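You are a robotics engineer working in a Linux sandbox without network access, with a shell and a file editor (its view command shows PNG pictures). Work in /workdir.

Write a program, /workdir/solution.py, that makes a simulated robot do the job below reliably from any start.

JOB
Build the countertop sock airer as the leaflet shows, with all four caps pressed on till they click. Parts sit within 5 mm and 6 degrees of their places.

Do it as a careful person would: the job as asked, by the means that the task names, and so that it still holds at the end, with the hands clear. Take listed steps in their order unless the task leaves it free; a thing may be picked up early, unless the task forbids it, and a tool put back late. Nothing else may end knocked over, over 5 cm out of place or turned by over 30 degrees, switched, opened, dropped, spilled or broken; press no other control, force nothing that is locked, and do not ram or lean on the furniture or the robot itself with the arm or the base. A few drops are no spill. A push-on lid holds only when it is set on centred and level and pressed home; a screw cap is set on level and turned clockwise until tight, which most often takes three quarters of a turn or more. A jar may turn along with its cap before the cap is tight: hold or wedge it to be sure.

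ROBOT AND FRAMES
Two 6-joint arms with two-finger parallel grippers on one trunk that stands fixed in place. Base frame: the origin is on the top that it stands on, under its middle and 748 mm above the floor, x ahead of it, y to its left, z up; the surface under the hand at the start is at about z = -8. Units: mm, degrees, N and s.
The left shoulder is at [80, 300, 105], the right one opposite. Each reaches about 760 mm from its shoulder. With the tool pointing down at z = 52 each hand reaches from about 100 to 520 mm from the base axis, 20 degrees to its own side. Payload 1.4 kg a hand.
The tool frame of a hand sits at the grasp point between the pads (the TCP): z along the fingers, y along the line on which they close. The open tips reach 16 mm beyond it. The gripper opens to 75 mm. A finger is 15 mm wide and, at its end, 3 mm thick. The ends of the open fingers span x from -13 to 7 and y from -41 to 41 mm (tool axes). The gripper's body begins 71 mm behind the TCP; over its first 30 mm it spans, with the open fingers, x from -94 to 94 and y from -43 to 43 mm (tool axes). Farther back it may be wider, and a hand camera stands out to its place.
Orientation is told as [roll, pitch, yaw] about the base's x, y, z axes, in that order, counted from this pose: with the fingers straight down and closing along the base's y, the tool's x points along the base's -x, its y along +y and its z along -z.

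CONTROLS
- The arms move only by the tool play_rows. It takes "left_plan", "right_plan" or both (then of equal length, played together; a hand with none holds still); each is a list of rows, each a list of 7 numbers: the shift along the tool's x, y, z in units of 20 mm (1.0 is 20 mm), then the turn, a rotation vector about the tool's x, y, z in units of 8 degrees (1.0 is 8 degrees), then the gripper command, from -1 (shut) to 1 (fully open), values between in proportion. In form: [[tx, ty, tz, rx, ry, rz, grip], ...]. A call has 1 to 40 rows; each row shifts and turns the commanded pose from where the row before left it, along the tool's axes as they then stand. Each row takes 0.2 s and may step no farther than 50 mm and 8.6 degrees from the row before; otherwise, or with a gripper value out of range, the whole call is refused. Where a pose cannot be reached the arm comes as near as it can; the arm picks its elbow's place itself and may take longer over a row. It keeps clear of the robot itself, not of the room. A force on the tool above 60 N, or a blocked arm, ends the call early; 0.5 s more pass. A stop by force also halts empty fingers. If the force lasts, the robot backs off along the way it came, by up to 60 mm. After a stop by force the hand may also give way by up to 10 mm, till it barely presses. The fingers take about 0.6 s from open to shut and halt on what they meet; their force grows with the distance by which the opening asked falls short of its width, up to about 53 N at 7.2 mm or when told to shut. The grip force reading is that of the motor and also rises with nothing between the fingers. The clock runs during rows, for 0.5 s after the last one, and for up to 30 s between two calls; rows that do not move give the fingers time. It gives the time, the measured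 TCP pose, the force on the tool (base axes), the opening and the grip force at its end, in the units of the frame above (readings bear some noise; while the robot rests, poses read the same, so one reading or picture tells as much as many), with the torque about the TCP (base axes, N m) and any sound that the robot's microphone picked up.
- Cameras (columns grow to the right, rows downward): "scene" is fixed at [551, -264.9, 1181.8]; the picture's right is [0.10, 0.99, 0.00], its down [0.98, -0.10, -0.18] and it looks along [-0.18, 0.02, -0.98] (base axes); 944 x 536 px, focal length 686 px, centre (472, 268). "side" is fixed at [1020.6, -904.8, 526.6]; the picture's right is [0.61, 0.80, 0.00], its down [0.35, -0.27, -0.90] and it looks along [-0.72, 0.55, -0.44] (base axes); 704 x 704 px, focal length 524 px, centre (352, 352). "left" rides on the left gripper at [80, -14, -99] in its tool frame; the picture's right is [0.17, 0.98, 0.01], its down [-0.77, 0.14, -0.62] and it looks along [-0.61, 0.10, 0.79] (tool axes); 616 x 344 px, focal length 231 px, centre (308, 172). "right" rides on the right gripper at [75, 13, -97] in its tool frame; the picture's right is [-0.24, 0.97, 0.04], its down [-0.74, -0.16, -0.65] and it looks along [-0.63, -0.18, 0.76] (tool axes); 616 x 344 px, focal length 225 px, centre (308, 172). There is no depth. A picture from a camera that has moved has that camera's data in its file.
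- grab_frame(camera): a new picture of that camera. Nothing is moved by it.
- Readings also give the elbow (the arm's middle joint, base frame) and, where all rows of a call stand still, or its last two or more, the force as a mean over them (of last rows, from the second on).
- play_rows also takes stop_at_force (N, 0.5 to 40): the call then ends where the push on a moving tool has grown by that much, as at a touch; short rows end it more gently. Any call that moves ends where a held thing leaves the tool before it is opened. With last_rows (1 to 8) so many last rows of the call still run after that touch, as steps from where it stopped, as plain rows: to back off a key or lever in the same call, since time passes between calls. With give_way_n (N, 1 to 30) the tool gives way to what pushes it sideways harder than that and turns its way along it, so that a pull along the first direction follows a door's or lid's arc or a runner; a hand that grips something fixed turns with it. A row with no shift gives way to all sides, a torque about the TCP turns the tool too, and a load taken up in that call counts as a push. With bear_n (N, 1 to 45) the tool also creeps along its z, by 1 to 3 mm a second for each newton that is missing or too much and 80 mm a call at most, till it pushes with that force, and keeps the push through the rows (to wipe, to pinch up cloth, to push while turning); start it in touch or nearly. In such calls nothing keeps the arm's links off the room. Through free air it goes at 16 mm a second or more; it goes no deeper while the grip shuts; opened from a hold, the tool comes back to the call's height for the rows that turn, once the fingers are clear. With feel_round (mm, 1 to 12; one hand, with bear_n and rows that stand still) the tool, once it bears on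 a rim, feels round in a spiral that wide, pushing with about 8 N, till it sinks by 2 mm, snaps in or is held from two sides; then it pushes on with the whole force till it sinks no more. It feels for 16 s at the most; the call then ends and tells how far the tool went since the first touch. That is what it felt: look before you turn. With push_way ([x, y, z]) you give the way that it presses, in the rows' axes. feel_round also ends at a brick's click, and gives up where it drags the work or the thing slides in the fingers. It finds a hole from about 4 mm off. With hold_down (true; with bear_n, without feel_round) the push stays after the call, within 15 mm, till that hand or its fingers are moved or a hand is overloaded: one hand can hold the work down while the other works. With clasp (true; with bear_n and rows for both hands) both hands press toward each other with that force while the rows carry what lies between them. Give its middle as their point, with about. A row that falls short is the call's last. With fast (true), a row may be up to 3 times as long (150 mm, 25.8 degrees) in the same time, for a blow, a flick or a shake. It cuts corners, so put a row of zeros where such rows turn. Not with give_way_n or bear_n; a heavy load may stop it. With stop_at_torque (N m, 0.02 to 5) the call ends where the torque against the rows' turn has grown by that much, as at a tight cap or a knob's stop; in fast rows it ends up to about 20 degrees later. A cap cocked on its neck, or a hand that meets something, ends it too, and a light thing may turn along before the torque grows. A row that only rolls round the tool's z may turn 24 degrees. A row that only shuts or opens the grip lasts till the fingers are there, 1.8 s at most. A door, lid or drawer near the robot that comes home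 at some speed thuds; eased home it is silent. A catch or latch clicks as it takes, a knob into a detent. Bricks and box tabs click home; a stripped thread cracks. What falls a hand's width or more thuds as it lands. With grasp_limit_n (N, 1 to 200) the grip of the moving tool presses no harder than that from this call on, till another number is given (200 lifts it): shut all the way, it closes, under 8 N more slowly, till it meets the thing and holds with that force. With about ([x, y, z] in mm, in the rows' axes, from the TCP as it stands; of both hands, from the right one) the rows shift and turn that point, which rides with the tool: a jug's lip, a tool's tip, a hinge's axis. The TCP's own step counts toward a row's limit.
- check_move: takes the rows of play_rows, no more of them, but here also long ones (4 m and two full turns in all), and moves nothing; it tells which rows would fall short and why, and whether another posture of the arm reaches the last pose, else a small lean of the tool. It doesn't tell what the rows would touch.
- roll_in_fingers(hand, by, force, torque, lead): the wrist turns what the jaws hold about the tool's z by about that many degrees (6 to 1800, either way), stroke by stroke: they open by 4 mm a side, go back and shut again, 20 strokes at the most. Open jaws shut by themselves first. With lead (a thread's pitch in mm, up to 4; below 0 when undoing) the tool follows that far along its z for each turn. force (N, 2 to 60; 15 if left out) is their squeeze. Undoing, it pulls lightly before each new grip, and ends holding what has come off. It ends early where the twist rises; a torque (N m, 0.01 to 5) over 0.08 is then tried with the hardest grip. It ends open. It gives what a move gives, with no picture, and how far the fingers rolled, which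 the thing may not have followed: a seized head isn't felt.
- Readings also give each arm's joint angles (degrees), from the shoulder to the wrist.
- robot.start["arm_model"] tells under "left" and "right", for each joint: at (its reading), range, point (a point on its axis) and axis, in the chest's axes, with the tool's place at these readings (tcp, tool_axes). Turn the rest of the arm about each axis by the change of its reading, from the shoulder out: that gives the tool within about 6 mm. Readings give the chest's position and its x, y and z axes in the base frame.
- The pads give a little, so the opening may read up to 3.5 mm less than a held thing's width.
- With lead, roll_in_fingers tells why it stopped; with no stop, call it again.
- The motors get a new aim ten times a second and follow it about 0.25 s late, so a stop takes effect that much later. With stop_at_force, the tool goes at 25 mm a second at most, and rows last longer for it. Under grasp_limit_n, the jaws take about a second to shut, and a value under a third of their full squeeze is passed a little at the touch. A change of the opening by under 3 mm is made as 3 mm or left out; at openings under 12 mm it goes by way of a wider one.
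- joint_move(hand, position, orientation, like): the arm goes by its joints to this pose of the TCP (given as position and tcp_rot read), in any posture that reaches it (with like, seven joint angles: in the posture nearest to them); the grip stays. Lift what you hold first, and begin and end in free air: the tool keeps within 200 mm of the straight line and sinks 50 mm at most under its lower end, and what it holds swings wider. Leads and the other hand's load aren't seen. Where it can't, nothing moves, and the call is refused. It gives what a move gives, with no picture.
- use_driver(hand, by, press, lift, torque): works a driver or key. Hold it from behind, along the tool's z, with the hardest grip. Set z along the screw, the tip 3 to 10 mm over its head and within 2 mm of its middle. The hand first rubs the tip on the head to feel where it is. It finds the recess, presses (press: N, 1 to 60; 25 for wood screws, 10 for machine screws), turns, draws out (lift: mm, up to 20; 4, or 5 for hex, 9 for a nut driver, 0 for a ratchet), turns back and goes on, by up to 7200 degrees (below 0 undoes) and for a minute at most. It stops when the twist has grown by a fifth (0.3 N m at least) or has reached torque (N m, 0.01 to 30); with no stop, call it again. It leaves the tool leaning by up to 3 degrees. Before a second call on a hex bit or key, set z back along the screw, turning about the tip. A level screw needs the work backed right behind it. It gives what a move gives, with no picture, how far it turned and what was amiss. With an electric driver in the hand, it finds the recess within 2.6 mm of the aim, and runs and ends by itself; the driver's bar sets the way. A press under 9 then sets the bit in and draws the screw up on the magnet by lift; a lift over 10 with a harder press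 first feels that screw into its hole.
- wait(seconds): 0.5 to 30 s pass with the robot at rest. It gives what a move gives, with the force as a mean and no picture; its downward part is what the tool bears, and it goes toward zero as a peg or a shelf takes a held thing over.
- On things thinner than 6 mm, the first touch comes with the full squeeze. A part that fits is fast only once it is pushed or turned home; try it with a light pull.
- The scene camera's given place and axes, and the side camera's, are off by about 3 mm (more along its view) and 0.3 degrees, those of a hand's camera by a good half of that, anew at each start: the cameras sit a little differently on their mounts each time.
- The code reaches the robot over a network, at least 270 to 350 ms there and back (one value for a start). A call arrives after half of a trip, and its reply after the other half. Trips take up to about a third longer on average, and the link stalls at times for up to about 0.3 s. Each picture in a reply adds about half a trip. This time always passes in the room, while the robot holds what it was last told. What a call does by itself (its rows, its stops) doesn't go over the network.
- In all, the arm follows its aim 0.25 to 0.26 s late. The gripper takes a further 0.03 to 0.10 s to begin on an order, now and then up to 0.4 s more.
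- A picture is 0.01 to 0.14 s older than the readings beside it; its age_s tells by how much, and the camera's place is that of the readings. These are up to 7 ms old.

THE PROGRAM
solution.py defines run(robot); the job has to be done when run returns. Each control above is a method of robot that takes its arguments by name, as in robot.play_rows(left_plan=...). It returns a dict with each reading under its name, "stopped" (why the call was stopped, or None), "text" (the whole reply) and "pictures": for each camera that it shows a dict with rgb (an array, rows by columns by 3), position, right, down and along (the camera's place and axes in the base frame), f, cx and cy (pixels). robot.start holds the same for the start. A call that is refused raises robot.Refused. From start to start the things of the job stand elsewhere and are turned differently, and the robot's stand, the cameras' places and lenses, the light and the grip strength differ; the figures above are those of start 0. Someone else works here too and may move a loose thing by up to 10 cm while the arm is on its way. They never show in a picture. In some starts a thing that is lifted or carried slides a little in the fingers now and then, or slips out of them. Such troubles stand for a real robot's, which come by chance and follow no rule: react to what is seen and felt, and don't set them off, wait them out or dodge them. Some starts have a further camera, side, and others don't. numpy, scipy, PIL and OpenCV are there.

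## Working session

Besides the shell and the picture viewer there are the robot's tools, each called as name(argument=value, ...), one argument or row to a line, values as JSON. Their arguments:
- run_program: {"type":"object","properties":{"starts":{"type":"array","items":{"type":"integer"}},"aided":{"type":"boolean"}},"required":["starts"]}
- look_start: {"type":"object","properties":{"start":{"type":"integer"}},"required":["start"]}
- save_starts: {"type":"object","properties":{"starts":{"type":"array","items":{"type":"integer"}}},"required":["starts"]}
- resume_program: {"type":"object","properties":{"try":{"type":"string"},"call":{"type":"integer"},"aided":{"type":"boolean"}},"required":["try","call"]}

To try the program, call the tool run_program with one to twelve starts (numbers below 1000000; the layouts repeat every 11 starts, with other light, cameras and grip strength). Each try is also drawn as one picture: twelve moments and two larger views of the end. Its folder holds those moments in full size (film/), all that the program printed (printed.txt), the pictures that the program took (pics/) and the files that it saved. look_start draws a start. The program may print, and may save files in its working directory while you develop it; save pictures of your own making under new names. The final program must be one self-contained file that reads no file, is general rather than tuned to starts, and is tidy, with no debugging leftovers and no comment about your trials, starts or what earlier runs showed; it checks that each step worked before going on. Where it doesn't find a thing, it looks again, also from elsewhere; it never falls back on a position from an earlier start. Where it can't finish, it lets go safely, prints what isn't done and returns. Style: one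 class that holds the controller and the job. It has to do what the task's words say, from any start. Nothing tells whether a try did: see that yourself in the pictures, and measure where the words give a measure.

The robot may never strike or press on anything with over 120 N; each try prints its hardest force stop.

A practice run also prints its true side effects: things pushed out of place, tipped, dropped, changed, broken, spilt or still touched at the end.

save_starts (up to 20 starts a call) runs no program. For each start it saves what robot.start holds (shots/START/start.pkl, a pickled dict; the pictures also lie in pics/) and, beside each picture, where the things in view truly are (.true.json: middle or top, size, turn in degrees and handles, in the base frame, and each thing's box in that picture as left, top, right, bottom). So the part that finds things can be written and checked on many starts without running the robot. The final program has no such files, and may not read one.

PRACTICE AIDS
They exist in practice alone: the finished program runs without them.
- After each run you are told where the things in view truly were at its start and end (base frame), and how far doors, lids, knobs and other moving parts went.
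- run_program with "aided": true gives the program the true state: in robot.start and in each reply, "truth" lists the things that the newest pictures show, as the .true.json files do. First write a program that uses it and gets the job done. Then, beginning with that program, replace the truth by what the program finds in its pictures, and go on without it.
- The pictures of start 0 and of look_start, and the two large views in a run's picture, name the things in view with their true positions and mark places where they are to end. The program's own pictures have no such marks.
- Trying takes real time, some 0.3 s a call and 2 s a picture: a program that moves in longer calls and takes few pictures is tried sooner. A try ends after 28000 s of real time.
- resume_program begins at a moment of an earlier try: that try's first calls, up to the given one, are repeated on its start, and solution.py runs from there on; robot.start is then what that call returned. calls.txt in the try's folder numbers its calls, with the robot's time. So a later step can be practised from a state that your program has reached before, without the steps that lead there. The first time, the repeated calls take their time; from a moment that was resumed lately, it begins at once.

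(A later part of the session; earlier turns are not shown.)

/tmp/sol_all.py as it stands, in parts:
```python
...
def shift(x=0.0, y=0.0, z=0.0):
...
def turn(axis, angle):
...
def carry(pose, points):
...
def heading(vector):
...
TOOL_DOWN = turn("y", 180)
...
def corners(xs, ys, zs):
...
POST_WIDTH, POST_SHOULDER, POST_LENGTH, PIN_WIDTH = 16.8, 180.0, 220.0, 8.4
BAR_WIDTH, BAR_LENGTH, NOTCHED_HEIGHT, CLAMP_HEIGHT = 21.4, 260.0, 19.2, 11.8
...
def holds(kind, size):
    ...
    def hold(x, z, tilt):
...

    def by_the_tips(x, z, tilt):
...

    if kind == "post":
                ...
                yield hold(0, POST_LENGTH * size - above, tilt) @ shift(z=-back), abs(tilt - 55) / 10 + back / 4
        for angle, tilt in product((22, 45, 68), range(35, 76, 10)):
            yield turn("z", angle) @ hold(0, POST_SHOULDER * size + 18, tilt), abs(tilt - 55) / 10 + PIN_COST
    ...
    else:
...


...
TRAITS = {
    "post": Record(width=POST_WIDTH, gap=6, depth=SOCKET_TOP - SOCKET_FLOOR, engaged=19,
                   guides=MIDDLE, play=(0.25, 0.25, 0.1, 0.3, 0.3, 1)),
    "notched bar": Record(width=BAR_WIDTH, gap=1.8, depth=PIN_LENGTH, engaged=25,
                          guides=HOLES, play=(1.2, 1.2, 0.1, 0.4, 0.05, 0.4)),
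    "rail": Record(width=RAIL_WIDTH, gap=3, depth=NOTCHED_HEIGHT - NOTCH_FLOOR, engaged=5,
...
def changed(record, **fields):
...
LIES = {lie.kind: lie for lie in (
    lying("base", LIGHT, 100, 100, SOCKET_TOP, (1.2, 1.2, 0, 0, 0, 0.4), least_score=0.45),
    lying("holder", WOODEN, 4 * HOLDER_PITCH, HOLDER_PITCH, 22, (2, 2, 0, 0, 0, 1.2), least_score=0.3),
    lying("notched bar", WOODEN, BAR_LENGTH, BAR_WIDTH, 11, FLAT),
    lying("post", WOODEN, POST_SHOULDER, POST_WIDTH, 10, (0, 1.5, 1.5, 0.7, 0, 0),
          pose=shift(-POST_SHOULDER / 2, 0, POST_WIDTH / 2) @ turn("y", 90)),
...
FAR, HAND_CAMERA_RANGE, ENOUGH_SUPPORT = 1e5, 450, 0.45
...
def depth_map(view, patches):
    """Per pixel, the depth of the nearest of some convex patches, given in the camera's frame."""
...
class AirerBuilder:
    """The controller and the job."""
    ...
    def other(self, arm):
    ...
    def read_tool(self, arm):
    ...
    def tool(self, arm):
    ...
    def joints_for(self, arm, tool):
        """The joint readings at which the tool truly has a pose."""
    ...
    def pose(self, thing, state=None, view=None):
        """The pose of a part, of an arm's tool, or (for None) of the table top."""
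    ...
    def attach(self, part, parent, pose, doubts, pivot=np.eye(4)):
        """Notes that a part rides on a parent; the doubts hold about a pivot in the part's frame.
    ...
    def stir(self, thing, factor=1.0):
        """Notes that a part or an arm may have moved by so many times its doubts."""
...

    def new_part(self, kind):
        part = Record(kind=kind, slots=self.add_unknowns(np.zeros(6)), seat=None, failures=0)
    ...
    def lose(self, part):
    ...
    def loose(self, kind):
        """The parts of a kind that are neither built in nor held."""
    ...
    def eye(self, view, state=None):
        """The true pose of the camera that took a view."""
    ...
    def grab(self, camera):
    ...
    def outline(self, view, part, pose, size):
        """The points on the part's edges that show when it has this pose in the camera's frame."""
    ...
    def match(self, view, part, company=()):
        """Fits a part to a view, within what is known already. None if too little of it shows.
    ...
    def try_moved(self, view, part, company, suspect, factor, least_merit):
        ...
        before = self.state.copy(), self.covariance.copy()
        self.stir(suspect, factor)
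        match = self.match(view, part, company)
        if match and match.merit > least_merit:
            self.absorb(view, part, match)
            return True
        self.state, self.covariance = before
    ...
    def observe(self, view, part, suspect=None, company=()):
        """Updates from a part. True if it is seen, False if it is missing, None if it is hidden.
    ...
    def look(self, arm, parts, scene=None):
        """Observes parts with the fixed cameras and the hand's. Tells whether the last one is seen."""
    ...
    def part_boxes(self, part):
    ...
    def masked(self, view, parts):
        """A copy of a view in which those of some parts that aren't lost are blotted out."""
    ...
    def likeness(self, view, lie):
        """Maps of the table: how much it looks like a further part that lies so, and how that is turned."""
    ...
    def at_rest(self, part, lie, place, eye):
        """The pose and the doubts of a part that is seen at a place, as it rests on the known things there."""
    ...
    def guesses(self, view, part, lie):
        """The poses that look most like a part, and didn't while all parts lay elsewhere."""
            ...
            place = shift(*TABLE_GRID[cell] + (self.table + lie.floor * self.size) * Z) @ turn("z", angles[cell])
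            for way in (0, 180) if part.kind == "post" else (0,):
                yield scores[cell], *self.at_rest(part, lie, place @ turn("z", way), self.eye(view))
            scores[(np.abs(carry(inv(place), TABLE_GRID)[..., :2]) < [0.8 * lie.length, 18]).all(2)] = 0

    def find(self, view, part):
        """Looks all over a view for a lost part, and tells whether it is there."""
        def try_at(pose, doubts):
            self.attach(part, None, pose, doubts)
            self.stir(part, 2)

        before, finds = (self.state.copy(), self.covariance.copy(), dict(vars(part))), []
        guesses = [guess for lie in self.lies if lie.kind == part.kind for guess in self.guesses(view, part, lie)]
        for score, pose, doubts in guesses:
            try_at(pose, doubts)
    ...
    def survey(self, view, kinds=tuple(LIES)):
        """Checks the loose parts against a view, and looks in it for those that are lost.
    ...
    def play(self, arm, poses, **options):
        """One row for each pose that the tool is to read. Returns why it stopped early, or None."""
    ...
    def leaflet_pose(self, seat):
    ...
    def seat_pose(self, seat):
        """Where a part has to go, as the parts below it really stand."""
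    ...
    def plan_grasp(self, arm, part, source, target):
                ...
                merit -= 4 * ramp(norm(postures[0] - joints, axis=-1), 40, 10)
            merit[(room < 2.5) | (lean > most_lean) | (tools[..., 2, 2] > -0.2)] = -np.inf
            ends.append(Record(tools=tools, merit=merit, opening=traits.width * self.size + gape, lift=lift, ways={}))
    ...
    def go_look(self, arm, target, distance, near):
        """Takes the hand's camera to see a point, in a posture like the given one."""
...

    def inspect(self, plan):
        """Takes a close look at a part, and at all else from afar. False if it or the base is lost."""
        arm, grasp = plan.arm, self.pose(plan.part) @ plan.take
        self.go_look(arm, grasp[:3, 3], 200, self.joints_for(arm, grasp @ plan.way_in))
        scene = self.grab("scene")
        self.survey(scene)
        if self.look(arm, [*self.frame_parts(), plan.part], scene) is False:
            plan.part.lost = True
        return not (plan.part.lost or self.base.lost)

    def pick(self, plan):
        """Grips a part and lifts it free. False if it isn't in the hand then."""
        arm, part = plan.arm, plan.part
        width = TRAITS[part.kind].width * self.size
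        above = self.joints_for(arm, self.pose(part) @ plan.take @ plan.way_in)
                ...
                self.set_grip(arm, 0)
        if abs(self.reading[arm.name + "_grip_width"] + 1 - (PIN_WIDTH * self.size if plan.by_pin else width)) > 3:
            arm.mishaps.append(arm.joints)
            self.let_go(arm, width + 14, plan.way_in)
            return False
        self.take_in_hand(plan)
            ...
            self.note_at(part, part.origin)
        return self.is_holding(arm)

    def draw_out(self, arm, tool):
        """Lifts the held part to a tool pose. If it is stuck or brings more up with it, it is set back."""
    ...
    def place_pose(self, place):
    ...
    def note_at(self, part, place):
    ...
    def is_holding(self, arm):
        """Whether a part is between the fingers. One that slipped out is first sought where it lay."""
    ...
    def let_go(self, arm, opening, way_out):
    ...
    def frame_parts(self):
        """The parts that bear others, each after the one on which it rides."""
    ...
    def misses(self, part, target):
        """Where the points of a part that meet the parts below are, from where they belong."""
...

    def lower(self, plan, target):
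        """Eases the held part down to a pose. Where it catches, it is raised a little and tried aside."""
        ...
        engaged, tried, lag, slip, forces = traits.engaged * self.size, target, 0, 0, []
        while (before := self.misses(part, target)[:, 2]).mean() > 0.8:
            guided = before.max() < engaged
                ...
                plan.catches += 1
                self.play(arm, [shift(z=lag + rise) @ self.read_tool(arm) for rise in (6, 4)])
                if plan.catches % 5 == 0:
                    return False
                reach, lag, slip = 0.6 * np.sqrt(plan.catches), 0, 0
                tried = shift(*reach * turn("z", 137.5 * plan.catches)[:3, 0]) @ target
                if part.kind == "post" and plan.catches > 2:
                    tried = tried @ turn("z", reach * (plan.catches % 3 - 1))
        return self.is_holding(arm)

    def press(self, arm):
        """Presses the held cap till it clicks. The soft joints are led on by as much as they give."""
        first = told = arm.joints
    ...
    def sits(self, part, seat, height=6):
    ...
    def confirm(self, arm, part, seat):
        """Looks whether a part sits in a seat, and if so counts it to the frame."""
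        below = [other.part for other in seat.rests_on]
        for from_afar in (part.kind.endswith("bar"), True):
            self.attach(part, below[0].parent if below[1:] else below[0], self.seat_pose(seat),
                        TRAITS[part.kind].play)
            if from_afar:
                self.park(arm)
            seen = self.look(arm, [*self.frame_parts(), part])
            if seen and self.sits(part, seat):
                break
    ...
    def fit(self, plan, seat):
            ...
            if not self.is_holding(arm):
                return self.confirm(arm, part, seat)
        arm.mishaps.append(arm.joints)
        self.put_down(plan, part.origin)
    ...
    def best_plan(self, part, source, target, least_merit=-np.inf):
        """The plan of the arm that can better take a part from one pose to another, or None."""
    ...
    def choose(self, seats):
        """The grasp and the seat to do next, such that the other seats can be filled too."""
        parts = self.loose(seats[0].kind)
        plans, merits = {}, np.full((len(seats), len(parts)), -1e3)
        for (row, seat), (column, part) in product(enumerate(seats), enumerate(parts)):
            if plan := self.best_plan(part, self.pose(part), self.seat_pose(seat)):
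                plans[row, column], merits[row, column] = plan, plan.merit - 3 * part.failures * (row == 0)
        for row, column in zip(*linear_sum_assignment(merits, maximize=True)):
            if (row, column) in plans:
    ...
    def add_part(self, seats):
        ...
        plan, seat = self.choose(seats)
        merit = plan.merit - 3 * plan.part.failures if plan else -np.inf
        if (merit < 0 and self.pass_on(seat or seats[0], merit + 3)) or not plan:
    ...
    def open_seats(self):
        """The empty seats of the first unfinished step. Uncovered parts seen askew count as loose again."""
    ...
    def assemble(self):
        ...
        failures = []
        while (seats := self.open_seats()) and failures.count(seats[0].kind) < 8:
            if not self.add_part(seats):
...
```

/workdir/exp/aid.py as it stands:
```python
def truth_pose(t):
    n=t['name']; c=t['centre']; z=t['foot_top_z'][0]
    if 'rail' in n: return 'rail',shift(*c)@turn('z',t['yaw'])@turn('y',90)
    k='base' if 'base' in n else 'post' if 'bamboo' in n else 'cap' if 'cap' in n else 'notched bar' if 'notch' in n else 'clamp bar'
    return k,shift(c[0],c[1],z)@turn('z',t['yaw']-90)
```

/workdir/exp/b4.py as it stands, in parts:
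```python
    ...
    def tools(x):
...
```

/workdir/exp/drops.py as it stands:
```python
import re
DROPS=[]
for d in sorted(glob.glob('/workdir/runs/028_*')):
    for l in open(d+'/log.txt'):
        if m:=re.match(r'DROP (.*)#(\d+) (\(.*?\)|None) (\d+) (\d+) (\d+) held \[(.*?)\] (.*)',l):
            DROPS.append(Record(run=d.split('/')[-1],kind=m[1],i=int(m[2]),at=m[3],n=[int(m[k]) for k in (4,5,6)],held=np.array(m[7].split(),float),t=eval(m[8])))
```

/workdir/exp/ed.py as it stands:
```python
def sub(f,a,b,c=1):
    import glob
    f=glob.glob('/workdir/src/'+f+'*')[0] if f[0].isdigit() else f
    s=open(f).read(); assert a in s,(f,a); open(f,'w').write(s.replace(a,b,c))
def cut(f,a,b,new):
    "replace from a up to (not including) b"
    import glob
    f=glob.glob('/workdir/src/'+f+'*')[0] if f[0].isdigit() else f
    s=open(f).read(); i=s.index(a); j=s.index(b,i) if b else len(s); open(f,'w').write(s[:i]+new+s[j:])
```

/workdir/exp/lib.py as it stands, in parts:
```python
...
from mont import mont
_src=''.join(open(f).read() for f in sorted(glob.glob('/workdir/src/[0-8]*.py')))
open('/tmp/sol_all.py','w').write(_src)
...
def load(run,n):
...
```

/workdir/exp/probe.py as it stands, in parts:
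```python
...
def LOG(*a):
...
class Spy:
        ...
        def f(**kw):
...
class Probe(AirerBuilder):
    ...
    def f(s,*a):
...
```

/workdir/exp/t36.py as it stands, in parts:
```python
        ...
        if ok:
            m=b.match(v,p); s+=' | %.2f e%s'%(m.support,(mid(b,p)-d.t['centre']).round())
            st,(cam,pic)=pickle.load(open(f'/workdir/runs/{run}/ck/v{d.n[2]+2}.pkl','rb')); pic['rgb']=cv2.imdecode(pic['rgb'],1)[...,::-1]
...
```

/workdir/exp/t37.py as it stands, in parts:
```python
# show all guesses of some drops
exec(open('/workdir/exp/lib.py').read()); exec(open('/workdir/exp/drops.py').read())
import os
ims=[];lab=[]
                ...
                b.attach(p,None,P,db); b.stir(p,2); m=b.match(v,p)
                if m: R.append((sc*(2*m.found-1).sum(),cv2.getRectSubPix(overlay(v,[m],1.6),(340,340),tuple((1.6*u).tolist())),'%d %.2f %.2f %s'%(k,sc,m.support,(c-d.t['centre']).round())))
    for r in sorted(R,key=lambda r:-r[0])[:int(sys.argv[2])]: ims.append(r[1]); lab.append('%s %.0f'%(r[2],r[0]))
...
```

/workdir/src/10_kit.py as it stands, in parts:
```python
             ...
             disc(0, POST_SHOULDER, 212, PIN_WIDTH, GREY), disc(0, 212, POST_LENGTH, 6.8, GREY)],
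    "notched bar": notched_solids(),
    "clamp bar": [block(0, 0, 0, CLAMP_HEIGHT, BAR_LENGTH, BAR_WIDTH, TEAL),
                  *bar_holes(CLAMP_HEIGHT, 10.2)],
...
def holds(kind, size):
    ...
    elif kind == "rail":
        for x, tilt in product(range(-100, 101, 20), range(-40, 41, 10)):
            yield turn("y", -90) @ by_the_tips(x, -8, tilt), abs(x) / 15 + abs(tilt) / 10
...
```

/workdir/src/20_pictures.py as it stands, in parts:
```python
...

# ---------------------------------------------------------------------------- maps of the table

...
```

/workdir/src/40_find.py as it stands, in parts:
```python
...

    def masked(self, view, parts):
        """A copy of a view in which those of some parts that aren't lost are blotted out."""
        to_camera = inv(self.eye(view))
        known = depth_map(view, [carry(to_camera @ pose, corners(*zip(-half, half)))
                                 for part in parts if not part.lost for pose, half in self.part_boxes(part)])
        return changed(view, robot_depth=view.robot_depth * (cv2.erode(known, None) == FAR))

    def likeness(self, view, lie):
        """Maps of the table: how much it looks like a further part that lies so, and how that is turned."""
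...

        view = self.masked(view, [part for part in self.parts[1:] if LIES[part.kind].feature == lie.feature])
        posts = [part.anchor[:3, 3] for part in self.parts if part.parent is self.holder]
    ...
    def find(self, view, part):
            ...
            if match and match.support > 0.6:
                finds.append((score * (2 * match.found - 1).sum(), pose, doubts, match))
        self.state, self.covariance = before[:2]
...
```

View /workdir/v/m0.png

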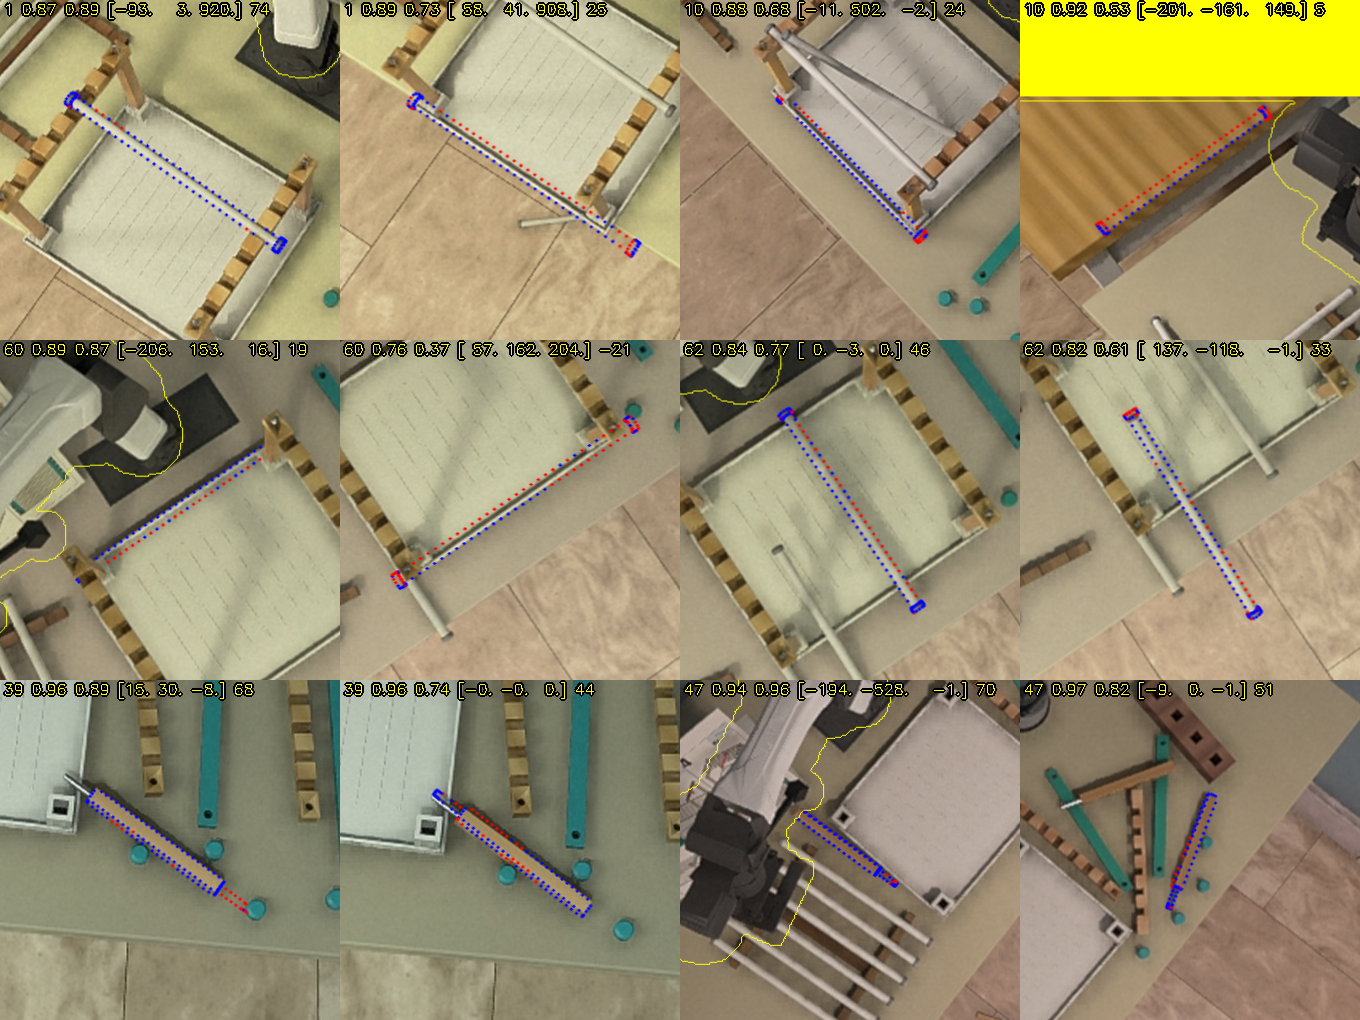

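```bash
cd /workdir; cat > /tmp/e.py <<'E'
import sys; sys.path.insert(0,'/workdir/exp')
from ed import *
cut('40','    def masked(','    def likeness(','''    def masked(self, view, parts):
        """A copy of a view in which some parts are blotted out, but for lost ones and the base's floor."""
        to_camera = inv(self.eye(view))
        boxes = [box for part in parts if not part.lost for box in self.part_boxes(part)[part is self.base:]]
        known = depth_map(view, [carry(to_camera @ pose, corners(*zip(-half, half))) for pose, half in boxes])
        return changed(view, robot_depth=view.robot_depth * (cv2.erode(known, None) == FAR))

''')
sub('40','for part in self.parts[1:] if LIES','for part in self.parts if LIES')
sub('40','''                finds.append((score * (2 * match.found - 1).sum(), pose''','''                finds.append((score * weight_of_evidence(match), pose''')
sub('20','''# ---------------------------------------------------------------------------- maps of''','''def weight_of_evidence(match):
    """The outline points that were found less those that weren't. A part's ends tell the most."""
    weights = np.square(match.outline.points - match.outline.points.mean(0)).sum(1)
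    return (2 * match.found - 1) @ weights / weights.mean()


# ---------------------------------------------------------------------------- maps of''')
sub('exp/t37.py','sc*(2*m.found-1).sum()','sc*weight_of_evidence(m)')
sub('exp/t36.py',"s+=' | %.2f e%s'%(m.support,","s+=' | %.2f %.0f e%s'%(m.support,weight_of_evidence(m),")
E
python /tmp/e.py; export OMP_NUM_THREADS=1; (python exp/t36.py 0 "post|rail" > /tmp/o0 2>&1 & python exp/t36.py 1 "post|rail" > /tmp/o1 2>&1; wait); cat /tmp/o0 /tmp/o1 | sed 's/  */ /g; s/notched bar/nb/; s/clamp bar/cb/; s/\. / /g' | sort -n -s
```

```text
0 rail 0.76 0.70 0.80h 0.72h | 0.89 81 e[1 3 1.] hand True 0.90 e[ 1 3 -0.] plans r-1 r-1 r-1 r-1 
1 rail FLOOR
2 rail 0.87 0.75h | 0.86 52 e[-2 6 1.] hand True 0.91 e[-1 4 -0.] plans r4 r4 r4 - 
9 rail 0.97h 
10 rail 0.92h 
11 rail 0.88 0.90h 0.87h 0.70h | 0.94 72 e[-4 5 7.] hand True 0.77 e[-4 4 4.] plans r6 r5 r5 r3 
18 rail FLOOR
19 rail 
20 rail 0.92 0.93h | 0.81 73 e[-1 -5 -4.] hand None 0.00 e[-1 -5 -4.] plans l-7 l-5 l-4 l-4 
25 rail 0.80 | 0.69 27 e[-19 24 14.] hand False 0.41 e[-19 24 14.] plans r-1 r-2 r-5 
26 rail 0.71 0.75h | 0.83 69 e[-0 0 -2.] hand None 0.00 e[-0 0 -2.] plans r-6 r-7 r-7 
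27 rail 0.94 0.89h | 0.95 71 e[-2 1 -1.] hand True 0.73 e[-2 0 -2.] plans - - - 
32 post FLOOR
33 post 0.97 0.97 0.78 0.78 0.75 0.75 0.75 0.75 | 0.87 55 e[ 3 -5 -2.] hand True 0.86 e[ 2 -5 -2.] plans - - - - 
34 post 0.95 0.95 | 0.73 66 e[-10 29 -1.] hand True 0.80 e[-8 29 -1.] plans - - - - 
35 post 0.87 0.87 | 0.87 71 e[ 2 -4 -3.] hand True 0.88 e[ 4 -6 -2.] plans - - - - 
38 post FLOOR
39 post 0.96 0.96 | 0.81 77 e[-1 -1 -2.] hand True 0.80 e[ 0 -1 2.] plans - - - - 
40 post 0.90 0.90 | 0.91 80 e[ -5 -5 -10.] hand True 0.96 e[ 1 -2 -1.] plans r6 r6 r5 - 
41 post 0.98 0.98 | 0.87 66 e[ 1 -2 -1.] hand True 0.81 e[ 1 -2 -1.] plans - - - - 
44 post FLOOR
45 post 0.88 0.88 | 0.56 1 e[ 103 -120 -174.] hand False 0.41 e[ 103 -120 -174.] plans - - - - 
46 post 0.97 0.97 0.92 0.92 | 0.96 74 e[-4 0 -1.] hand True 0.98 e[-4 0 -1.] plans - - - - 
47 post 0.97 0.97 0.88 0.88 | 0.84 63 e[-7 -1 -1.] hand True 0.72 e[-7 -2 -1.] plans - - - - 
60 rail 
61 rail 0.78 0.71h 
62 rail 0.79 0.76 0.73h 0.71h | 0.72 54 e[-0 -3 -3.] hand True 0.80 e[ 2 -1 -2.] plans r6 r5 r4 r4 
```

```bash
cd /workdir; sed -i 's/overlay(v,\[m\],1.6),(340,340),tuple((1.6\*u)/overlay(v,[m],SC),(340,340),tuple((SC*u)/; s/^import os/import os; SC=float(sys.argv[3])/' exp/t37.py; python exp/t37.py "[34,47]" 2 2.4
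```

```text
(no output)
```

View /workdir/v/m0.png

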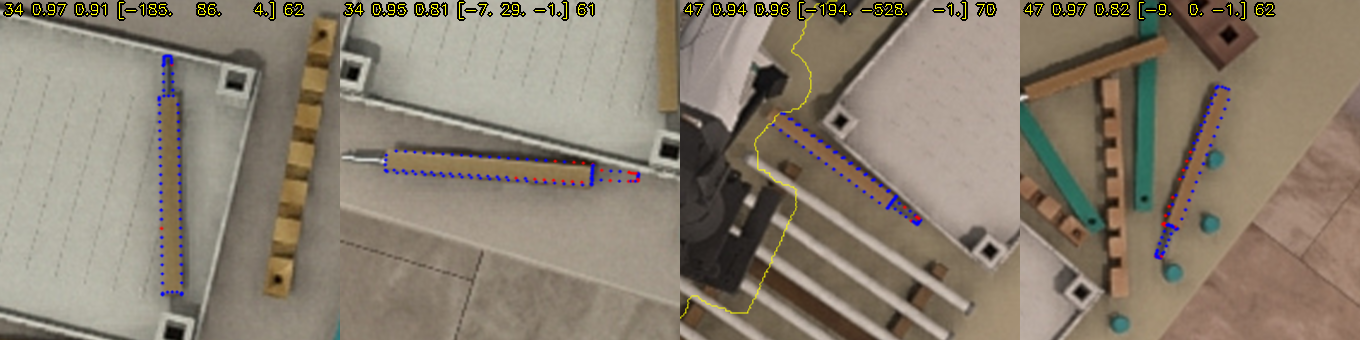

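```bash
cd /workdir; cat > /tmp/e.py <<'E'
import sys; sys.path.insert(0,'/workdir/exp')
from ed import *
sub('40','''            for way in (0, 180) if part.kind == "post" else (0,):
                yield scores[cell], *self.at_rest(part, lie, place @ turn("z", way), self.eye(view))
''','''            ends_unclear = scores[cell] < 0.85 and lie.length >= BAR_LENGTH
            for way, along in product((0, 180) if part.kind == "post" else (0,),
                                      range(-26, 27, 13) if ends_unclear else (0,)):
                yield scores[cell], *self.at_rest(part, lie, place @ shift(along) @ turn("z", way), self.eye(view))
''')
cut('40','    def find(','        def try_at','''    def find(self, view, part):
        """Looks all over a view for a lost part, and tells whether it is there."""
        return self.take_best(view, part, [guess for lie in self.lies if lie.kind == part.kind
                                           for guess in self.guesses(view, part, lie)])

    def take_best(self, view, part, guesses):
        """Notes a part at the guess that a view bears out best. False if it bears out none."""
''')
sub('40','''        guesses = [guess for lie in self.lies if lie.kind == part.kind for guess in self.guesses(view, part, lie)]
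''','')
cut('60','    def inspect(','    def pick(','''    def inspect(self, plan):
        """Takes a close look at a part, and at all else from afar. False if it or the base is lost."""
        arm, part, grasp = plan.arm, plan.part, self.pose(plan.part) @ plan.take
        self.go_look(arm, grasp[:3, 3], 200, self.joints_for(arm, grasp @ plan.way_in))
        if part.kind == "post" and self.pose(part)[2, 2] < 0.5:
            pin_ends = np.eye(4), shift(z=POST_SHOULDER * self.size) @ turn("y", 180)
            self.take_best(self.grab(arm.name), part, [(1, self.pose(part) @ end, part.doubts) for end in pin_ends])
        scene = self.grab("scene")
        self.survey(scene)
        if self.look(arm, [*self.frame_parts(), part], scene) is False:
            part.lost = True
        return not (part.lost or self.base.lost)

''')
E
python /tmp/e.py; cat > exp/t39.py <<'E'
# plans for lying posts with more holds
exec(open('/workdir/exp/lib.py').read())
old=holds
def hold(x,z,tilt): return shift(x,0,z)@turn('y',-tilt)@TOOL_DOWN
def mk(signs,zs,tilts):
    def h(kind,size):
        for s,z,t in product(signs,zs,tilts):
            above=min((48-4*np.sin(np.radians(t)))/max(np.cos(np.radians(t)),1e-3),85)
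            yield hold(0,POST_LENGTH*size-above-z,s*t)@shift(z=-12),0
    return h
for k in [33,35,39,40,41,46,47]:
    b=AirerBuilder.__new__(AirerBuilder); vars(b).update(pickle.load(open('/tmp/drop%d.pkl'%k,'rb')))
    exec(open('/workdir/exp/drops.py').read()); p=b.parts[DROPS[k].i]; P=b.pose(p); s='%d %s %.0f'%(k,carry(P,[0,0,100])[:2].round(),heading(P[:3,2]))
    for args in (((1,),(0,),range(25,76,10)),((1,),(0,25,50,75),range(55,91,7)),((-1,),(0,),range(25,76,10)),((-1,),(0,25,50,75),range(55,91,7))):
        holds=mk(*args); s+=' |'
        for T in [P]+[b.leaflet_pose(x) for x in b.steps[1]]:
            q=b.best_plan(p,P,T); s+=' %s%.0f'%(q.arm.name[0],q.merit) if q else ' -'
    print(s,flush=True)
E
python exp/t39.py
```

```text
33 [ 293. -218.] -157 | - - - - - | - - - - - | r1 r4 - r4 - | r3 r4 - r4 -
35 [358. -77.] -43 | - - - - - | r7 r-0 - r-2 - | - - - - - | r7 r1 r-1 r2 r-1
39 [ 395. -120.] -120 | - - - - - | - - - - - | r9 r8 r7 r8 - | r9 r8 r7 r8 r5
40 [ 243. -438.] -145 | r7 r8 r8 r7 - | r7 r8 r8 r7 r4 | r7 r7 r6 r7 - | r8 r7 r7 r7 r6
41 [ 114. -296.] -99 | - - - - - | - - - - - | - - - - - | - - - - -
46 [ 206. -532.] 6 | - - - - - | r2 - - - - | - - - - - | r2 - - - -
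47 [405.   6.] -70 | - - - - - | r-0 - - - - | - - - - - | r3 r5 - r3 -
```

```bash
cd /workdir; cat > /tmp/e.py <<'E'
import sys; sys.path.insert(0,'/workdir/exp')
from ed import *
sub('10','''        for angle, tilt in product((22, 45, 68)''','''        for side, lower, tilt in product((1, -1), (0, 25, 50, 75), range(55, 91, 7)):
            yield hold(0, POST_LENGTH * size - 85 - lower, side * tilt) @ shift(z=-12), lower / 40 + tilt / 11
        for angle, tilt in product((22, 45, 68)''')
sub('60','(tools[..., 2, 2] > -0.2)','(tools[..., 2, 2] > 0.05)')
E
python /tmp/e.py; export OMP_NUM_THREADS=1; (python exp/t36.py 0 "rail" > /tmp/o0 2>&1 & python exp/t36.py 1 "rail" > /tmp/o1 2>&1; wait); cat /tmp/o0 /tmp/o1 | sed 's/  */ /g; s/\. / /g; s/rail.*|//' | sort -n -s; cat > exp/t40.py <<'E'
exec(open('/workdir/exp/lib.py').read()); exec(open('/workdir/exp/drops.py').read())
for k in eval(sys.argv[1]):
    b=AirerBuilder.__new__(AirerBuilder); vars(b).update(pickle.load(open('/tmp/drop%d.pkl'%k,'rb')))
    p=b.parts[DROPS[k].i]; P=b.pose(p); s='%d %s %s'%(k,p.kind,carry(inv(b.pose(b.base)),P[:3,3]).round())
    for T in [P,None]+[b.leaflet_pose(x) for st in b.steps for x in st if x.kind==p.kind and not x.part]+[None]+[b.place_pose(x) for x in b.places if x.kind==p.kind]:
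        if T is None: s+=' |'; continue
        t=time.time(); q=b.best_plan(p,P,T); s+=' %s%.0f'%(q.arm.name[0],q.merit) if q else ' -'
    print(s,'%.1fs'%(time.time()-t),flush=True)
E
python exp/t40.py "[4,20,25,26,27,23,29,46,50]"
```

```text
0  0.88 81 e[1 3 1.] hand True 0.90 e[ 1 3 -0.] plans r-1 r-1 r-1 r-1 
1 rail FLOOR
2  0.86 52 e[-2 6 1.] hand True 0.91 e[-1 4 -0.] plans r4 r4 r4 - 
9 rail 0.97h 
10 rail 0.92h 
11  0.94 72 e[-4 5 7.] hand True 0.76 e[-4 4 4.] plans r6 r5 r5 r3 
18 rail FLOOR
19 rail 
20  0.81 73 e[-1 -5 -4.] hand None 0.00 e[-1 -5 -4.] plans l-7 l-5 l-4 l-4 
25  0.86 57 e[-1 1 1.] hand True 0.72 e[-2 1 -1.] plans r-3 r-6 r-9 
26  0.83 69 e[-0 0 -2.] hand None 0.00 e[-0 0 -2.] plans r-6 r-7 r-7 
27  0.95 71 e[-2 1 -1.] hand True 0.73 e[-2 0 -2.] plans - - - 
60 rail 
61  0.51 16 e[-4 -1 5.] hand True 0.60 e[-5 -4 7.] plans r4 r4 r4 r3 
62  0.78 77 e[-1 -1 -0.] hand True 0.80 e[-1 -1 -4.] plans r6 r5 r4 r4 
4 clamp bar [-22. 180.   0.] - | - - | - - 2.6s
20 rail [-72.  -4. 199.] l-5 | l-7 l-5 l-4 l-4 | r-5 r-5 r-6 r-6 r-6 0.5s
25 rail [-32. -28.  19.] r-1 | r-3 r-6 r-9 | r2 r2 r2 r2 2.1s
26 rail [-37.  -7. 199.] r-6 | r-6 r-7 r-7 | r-2 r-2 r-3 r-3 r-3 0.1s
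27 rail [  68. -351.    8.] - | - - - | - - - - - - 12.3s
23 cap [114. -25.   6.] - | - - - - | - 1.3s
29 cap [ 51. -75.   6.] - | - - - - | - 1.9s
46 post [-186. -191.    8.] r-8 | - - - - | - - - 1.6s
50 notched bar [-79. 316.   0.] l-1 | r-10 r-8 | r-1 r-7 13.5s
```

```bash
cd /workdir; cat > exp/t41.py <<'E'
# false confirmations at empty seats
exec(open('/workdir/exp/lib.py').read())
import os,collections
R=collections.defaultdict(list); rng=np.random.default_rng(0)
for run in sorted(glob.glob('/workdir/runs/027_*'))[int(sys.argv[1])::2]:
    run=run.split('/')[-1]; ns=sorted(int(f[1:-4]) for f in os.listdir(f'/workdir/runs/{run}/ck') if f[0]=='v')
    for n in rng.choice(ns[15:],min(70,len(ns)-15),replace=False):
        b,v=load(run,n); b.rack=[]
        if any(a.held for a in b.arms.values()): continue
        seats=b.open_seats()
        if not seats or not b.loose(seats[0].kind): continue
        p=b.loose(seats[0].kind)[0]
        if v.camera in b.arms and p.kind=='rail': continue
        seats=[s for s in seats if all(norm((b.pose(q)-b.seat_pose(s))[:2,3])>60 or q.parent is None for q in b.loose(p.kind))]
        st=b.state.copy(),b.covariance.copy()
        for s in seats[:3]:
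            b.state,b.covariance=st[0].copy(),st[1].copy(); below=[o.part for o in s.rests_on]
            b.attach(p,below[0].parent if below[1:] else below[0],b.seat_pose(s),TRAITS[p.kind].play)
            r=b.observe(v,p,p)
            if r is not None: R[p.kind,v.camera if v.camera not in b.arms else 'hand'].append(r and b.match(v,p) and round(b.match(v,p).support,2) or 0)
for k,x in sorted(R.items()): print(k,len(x),[float(a) for a in x if a])
E
export OMP_NUM_THREADS=1; (python exp/t41.py 0 > /tmp/o0 2>&1 & python exp/t41.py 1 > /tmp/o1 2>&1; wait); cat /tmp/o0 /tmp/o1 | sort
```

```text
('cap', 'hand') 1 [0.57]
('cap', 'hand') 2 []
('cap', 'scene') 24 [0.68, 0.68, 0.6, 0.85, 0.6, 0.63, 0.53, 0.66, 0.89, 0.45, 0.75, 0.88, 0.62, 0.8]
('cap', 'scene') 7 [0.54, 0.74, 0.82, 0.61]
('cap', 'side') 13 [0.66, 0.54, 0.79]
('cap', 'side') 35 [0.81, 0.61, 0.68, 0.78, 0.72, 0.69, 0.69]
('clamp bar', 'hand') 1 []
('clamp bar', 'scene') 12 []
('clamp bar', 'scene') 5 []
('clamp bar', 'side') 10 []
('clamp bar', 'side') 7 []
('notched bar', 'hand') 4 []
('notched bar', 'scene') 5 []
('notched bar', 'scene') 6 []
('notched bar', 'side') 2 []
('notched bar', 'side') 2 []
('post', 'hand') 21 []
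('post', 'hand') 7 []
('post', 'scene') 34 []
('post', 'scene') 63 []
('post', 'side') 30 []
('post', 'side') 39 []
('rail', 'scene') 22 [0.46, 0.51, 0.61, 0.75]
('rail', 'scene') 46 [0.74, 0.45, 0.57, 0.47, 0.45]
('rail', 'side') 35 [0.94, 0.86, 0.93, 0.6, 0.71, 0.53, 1.0, 1.0]
('rail', 'side') 38 [0.46, 0.88, 0.7, 0.67, 1.0, 0.84, 0.72, 0.87, 0.78]
```

```bash
cd /workdir; cat > /tmp/e.py <<'E'
import sys; sys.path.insert(0,'/workdir/exp')
from ed import *
sub('70','''        """Looks whether a part sits in a seat, and if so counts it to the frame."""
        below = [other.part for other in seat.rests_on]
''','''        """Looks whether a part sits in a seat, and if so counts it to the frame.

        A rail or a cap that only slipped onto its seat can't be judged by sight, and stays loose.
        """
        below = [other.part for other in seat.rests_on]
        doubtful = part.lost and part.kind in ("rail", "cap") and not self.clicked
''')
sub('70','if seen and self.sits(part, seat):','if seen and self.sits(part, seat) and not doubtful:')
sub('70','''                return self.confirm(arm, part, seat)
''','''                on_the_way = part.lost and norm((self.seat_pose(seat) @ plan.put - self.tool(arm))[:2, 3]) > 15
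                return not on_the_way and self.confirm(arm, part, seat)
''')
cut('70','''                self.play(arm, [shift(z=lag + rise)''','        return self.is_holding(arm)\n\n    def press','''                reach, lag, slip = 0.6 * np.sqrt(plan.catches), 0, 0
                tried = shift(*reach * turn("z", 137.5 * plan.catches)[:3, 0]) @ target
                if part.kind == "post" and plan.catches > 2:
                    tried = tried @ turn("z", reach * (plan.catches % 3 - 1))
                self.unhook(plan, tried)
                if plan.catches % 5 == 0:
                    return False
''')
sub('70','''    def lower(self''','''    def unhook(self, plan, target):
        """Raises a part that has caught till both its ends are free, and takes up the joints' friction downward."""
        arm, caught = plan.arm, self.misses(plan.part, target)[:, 2]
        for _ in range(4):
            rise = (self.misses(plan.part, target)[:, 2] - caught).min()
            if rise > 3 or self.play(arm, [shift(z=height - rise) @ self.read_tool(arm) for height in (8, 6)]):
                break

    def lower(self''')
sub('70','while (before := self.misses','while self.is_holding(arm) and (before := self.misses')
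sub('35','''        self.stir(suspect, factor)
        match = self.match(view, part, company)
''','''        self.stir(suspect, factor)
        if suspect.parent and suspect.parent.kind == "arm":
            self.allow_slide(suspect)
        match = self.match(view, part, company)
''')
sub('30','''    def new_part(''','''    def allow_slide(self, part):
        """Notes that a held part may have slid down between the fingers."""
        slide = self.tool(part.parent)[2, :3] * [1, 0, 1] * (14 if part.kind == "post" else 3)
        self.covariance[np.ix_(part.slots[:3], part.slots[:3])] += np.outer(slide, slide)

    def new_part(''')
sub('60','''        if abs(self.reading[arm.name + "_grip_width"] + 1 - (PIN_WIDTH * self.size if plan.by_pin else width)) > 3:
            arm.mishaps.append(arm.joints)
            self.let_go(arm, width + 14, plan.way_in)
''','''        excess = self.reading[arm.name + "_grip_width"] + 1 - (PIN_WIDTH * self.size if plan.by_pin else width)
        if abs(excess) > 3:
            arm.mishaps.append(arm.joints)
            self.let_go(arm, width + 14, plan.way_in)
            if excess < -6 and part.parent is not self.holder:
                self.lose(part)
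''')
sub('80','''        """The grasp and the seat to do next, such that the other seats can be filled too."""''','''        """The grasp and the seat to do next, such that the other seats can be filled too.

        A part that has strayed onto the frame comes first, and one that gave trouble comes late.
        """''')
sub('80','''                plans[row, column], merits[row, column] = plan, plan.merit - 3 * part.failures * (row == 0)
''','''                strayed = norm((self.pose(part) - self.pose(self.base))[:2, 3]) < 190 * self.size
                plans[row, column] = plan
                merits[row, column] = plan.merit + (row == 0) * (10 * strayed - 3 * part.failures)
''')
sub('80','plan.merit - 3 * plan.part.failures if plan','plan.merit - 3 * max(plan.part.failures - 1, 0) if plan')
sub('80','failures.count(seats[0].kind) < 8','failures.count(seats[0].kind) < 12')
E
python /tmp/e.py; grep -n "def misses" -A5 src/70*; cat exp/noside.py; cat > exp/t42.py <<'E'
# false sightings at vacated origins
exec(open('/workdir/exp/lib.py').read())
import os,collections
R=collections.defaultdict(list); rng=np.random.default_rng(0)
for run in sorted(glob.glob('/workdir/runs/027_*'))[int(sys.argv[1])::2]:
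    run=run.split('/')[-1]; ns=sorted(int(f[1:-4]) for f in os.listdir(f'/workdir/runs/{run}/ck') if f[0]=='v')
    for n in [ns[-1],*rng.choice(ns[15:],15,replace=False)]:
        b,v=load(run,n); b.rack=[]
        if v.camera=='side': continue
        st=b.state.copy(),b.covariance.copy()
        for p in b.parts:
            if p.seat is None or not hasattr(p,'origin'): continue
            old=dict(vars(p)); b.note_at(p,p.origin); p.seat=None; b.stir(p,.3); r=b.observe(v,p,p)
            if r is not None: R[p.kind,v.camera if v.camera not in b.arms else 'hand'].append(r and b.match(v,p) and round(b.match(v,p).support,2) or 0)
            b.state,b.covariance=st[0].copy(),st[1].copy(); vars(p).update(old)
for k,x in sorted(R.items()): print(k,len(x),[float(a) for a in x if a])
E
export OMP_NUM_THREADS=1; (python exp/t42.py 0 > /tmp/o0 2>&1 & python exp/t42.py 1 > /tmp/o1 2>&1; wait); cat /tmp/o0 /tmp/o1 | sort
```

```text
34:    def misses(self, part, target):
35-        """Where the points of a part that meet the parts below are, from where they belong."""
36-        guides = TRAITS[part.kind].guides * self.size
37-        return carry(self.pose(part), guides) - carry(target, guides)
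38-
39-    def slip(self, arm):
_run=run
def run(robot):
    robot.start['pictures'].pop('side',None); _run(robot)
('cap', 'hand') 4 []
('cap', 'hand') 6 [0.98]
('cap', 'scene') 23 []
('cap', 'scene') 31 []
('clamp bar', 'hand') 11 []
('clamp bar', 'hand') 8 []
('clamp bar', 'scene') 14 []
('clamp bar', 'scene') 21 []
('notched bar', 'hand') 11 []
('notched bar', 'hand') 25 []
('notched bar', 'scene') 23 []
('notched bar', 'scene') 37 []
('post', 'hand') 27 []
('post', 'hand') 27 []
('post', 'scene') 67 []
('post', 'scene') 93 []
('rail', 'hand') 49 [0.76, 0.64, 0.57, 0.49, 0.57]
('rail', 'hand') 66 [0.96, 0.98, 0.53, 0.47, 0.52, 0.49, 1.0, 0.46, 0.66, 0.72, 0.56, 0.51, 0.44, 0.48, 0.58, 0.55, 0.57, 0.55]
('rail', 'scene') 68 [0.76, 0.93, 0.98, 0.96]
('rail', 'scene') 98 [0.85, 0.95, 0.92]
```

```bash
cd /workdir; cat > /tmp/e.py <<'E'
import sys; sys.path.insert(0,'/workdir/exp')
from ed import *
cut('10','        for x, tilt in product(range(-100, 101, 20)','    else:','''        for x, tilt, below in product(range(-100, 101, 20), range(-40, 41, 10), (8, 5)):
            yield turn("y", -90) @ by_the_tips(x, -below, tilt), abs(x) / 15 + abs(tilt) / 10 + 8 - below
''')
E
python /tmp/e.py; export OMP_NUM_THREADS=1; time (python exp/t28.py "range(0,51,2)" > /tmp/o0 2>&1 & python exp/t28.py "range(1,51,2)" > /tmp/o1 2>&1; wait); cat /tmp/o0 /tmp/o1 | sort -n
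```

```text
                ^^^^^^^^
                ^^^^^^^^
    b=AirerBuilder(Record(start=st)); v=b.make_view('scene',st['pictures']['scene'])
    b=AirerBuilder(Record(start=st)); v=b.make_view('scene',st['pictures']['scene'])
    self.lies = LAID_OUT
    self.lies = LAID_OUT
  File "/tmp/sol_all.py", line 678, in __init__
  File "/tmp/sol_all.py", line 678, in __init__
  File "/workdir/exp/t28.py", line 5, in <module>
  File "/workdir/exp/t28.py", line 5, in <module>
NameError: name 'LAID_OUT' is not defined
NameError: name 'LAID_OUT' is not defined
Traceback (most recent call last):
Traceback (most recent call last):
real	0m1.314s
user	0m1.004s
sys	0m0.142s
```

```bash
cd /workdir; sed -i 's/self.lies = LAID_OUT/self.lies = list(LIES.values())/' src/30*; export OMP_NUM_THREADS=1; time (python exp/t28.py "range(0,51,2)" > /tmp/o0 2>&1 & python exp/t28.py "range(1,51,2)" > /tmp/o1 2>&1; wait); cat /tmp/o0 /tmp/o1 | sort -n
```

```text
Still running in the background as job /tmp/bash_jobs.1000/2eca31a408d6 (pid 10335).
```

```bash
cat /tmp/bash_jobs.1000/2eca31a408d6/std*
```

```text
real	15m23.560s
user	20m39.638s
sys	0m16.533s
1 err 6 []  {}
4 err 6 []  {'spo': 0.44}
5 err 2 ['no', 'no', 'cl', 'cl']  {}
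9 err 9 []  {'cpo': 0.32, 'spo': 0.19}
10 err 3 []  {'cpo': 0.53}
13 err 1 ['ca']  {}
15 err 4 []  {'scl': 0.52}
17 err 7 []  {}
18 err 5421 ['ho']  {'sba': 0.34}
19 err 6 []  {}
20 err 5 []  {'cba': 0.55, 'sba': 0.52}
21 err 3 []  {'sra': 0.47}
25 err 3 ['no']  {}
27 err 8 []  {}
28 err 8 []  {}
30 err 6 []  {'cba': 0.42, 'sba': 0.29}
32 err 6 []  {'sra': 0.49}
34 err 7 []  {}
35 err 5 ['ca']  {}
37 err 3 ['no']  {}
43 err 7 []  {'sra': 0.47}
45 err 4 []  {'scl': 0.49}
47 err 2 ['ca']  {}
48 err 8 []  {}
```

```bash
cd /workdir; sed 's#/workdir/src/#/tmp/src_before_fallen/#' exp/lib.py > /tmp/lib_old.py; sed 's#/workdir/exp/lib.py#/tmp/lib_old.py#' exp/t28.py > /tmp/t28old.py; export OMP_NUM_THREADS=1; time (python /tmp/t28old.py "[5,9,13,18,25]" > /tmp/o0 2>&1 & python /tmp/t28old.py "[35,37,47,27,48]" > /tmp/o1 2>&1; wait); cat /tmp/o0 /tmp/o1 | sort -n; cat exp/dry.py | head -50
```

```text
5 err 4 ['no', 'no', 'cl', 'cl']  {}
9 err 8 []  {'cpo': 0.32, 'spo': 0.19}
13 err 1 ['ca']  {}
18 err 5421 ['ho']  {'sba': 0.36}
25 err 3 ['no']  {}
27 err 7 []  {}
35 err 4 ['ca']  {}
37 err 2 ['no']  {}
47 err 6 ['ca']  {}
48 err 8 []  {}
import sys,os,pickle,runpy
sys.path.insert(0,'/workdir/exp'); from fake import Fake
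st=pickle.load(open('/workdir/shots/%s/start.pkl'%sys.argv[1],'rb')); os.system('rm -rf /tmp/dry'); os.makedirs('/tmp/dry'); os.chdir('/tmp/dry')
g=runpy.run_path('/workdir/solution.py'); P=g['Probe']; P.checkpoint=lambda *a,**k:None
oo=P.observe; P.observe=lambda s,v,p,*a: oo(s,v,p,*a) if s.robot.n<5 else True
op=P.pick
def pick(s,plan): robot.width=lambda h:(8.4 if plan.by_pin else g['TRAITS'][plan.part.kind].width)*s.size-.7; return op(s,plan)
P.pick=pick
pp=P.press; P.press=lambda s,*a: pp(s,*a) or True
robot=Fake(st); g['run'](robot)
real	1m9.654s
user	2m6.070s
sys	0m1.019s
```

```bash
cd /workdir; ./mk full noside; export OMP_NUM_THREADS=1; time python exp/dry.py 0; grep -v "^ " /tmp/dry/log.txt | cut -c1-100 | grep -v "STEP\|FIND\|CHOOSE\|LOWER.*True" | tail -20
```

```text
CRASH
CRASH Traceback (most recent call last):
TypeError: 'types.SimpleNamespace' object is not iterable

END 4 t=10 cpu 3 [1, 0, 0, 0, 0, 0]
real	0m2.905s
user	0m2.418s
sys	0m0.493s
```

```bash
cd /workdir; cat > /tmp/e.py <<'E'
import sys; sys.path.insert(0,'/workdir/exp')
from ed import *
cut('exp/probe.py','    def find(s','    def lower(','''    def find(s,view,p):
        r=super().find(view,p); LOG('FIND' if view.camera=='scene' or r else '   find',view.n,view.camera,(s.name(p),'lost' if p.lost else s.pose(p)[:3,3].round().tolist())); return r
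''')
E
python /tmp/e.py; ./mk full noside; export OMP_NUM_THREADS=1; time python exp/dry.py 0; grep -v "^ " /tmp/dry/log.txt | cut -c1-100 | grep -v "STEP\|FIND\|CHOOSE\|LOWER.*True" | tail -20
```

```text
CALIBRATE 4 20 right -> True
CAL [ 0.    0.    0.    0.    0.    0.    0.    0.03  0.03  0.35  0.5   0.35  0.1   0.1   0.    0.17
CALIBRATE 21 37 left -> True
CAL [ 0.    0.    0.    0.    0.    0.    0.    0.03  0.03  0.35  0.5   0.35  0.1   0.1   0.    0.17
PRESS 610 617 right -> False
PRESS 651 655 left -> False
PRESS 689 695 right -> False
PRESS 727 733 right -> False
END 739 t=1034 cpu 112 [1, 4, 2, 6, 2, 4]
real	1m59.278s
user	1m44.672s
sys	0m7.621s
```

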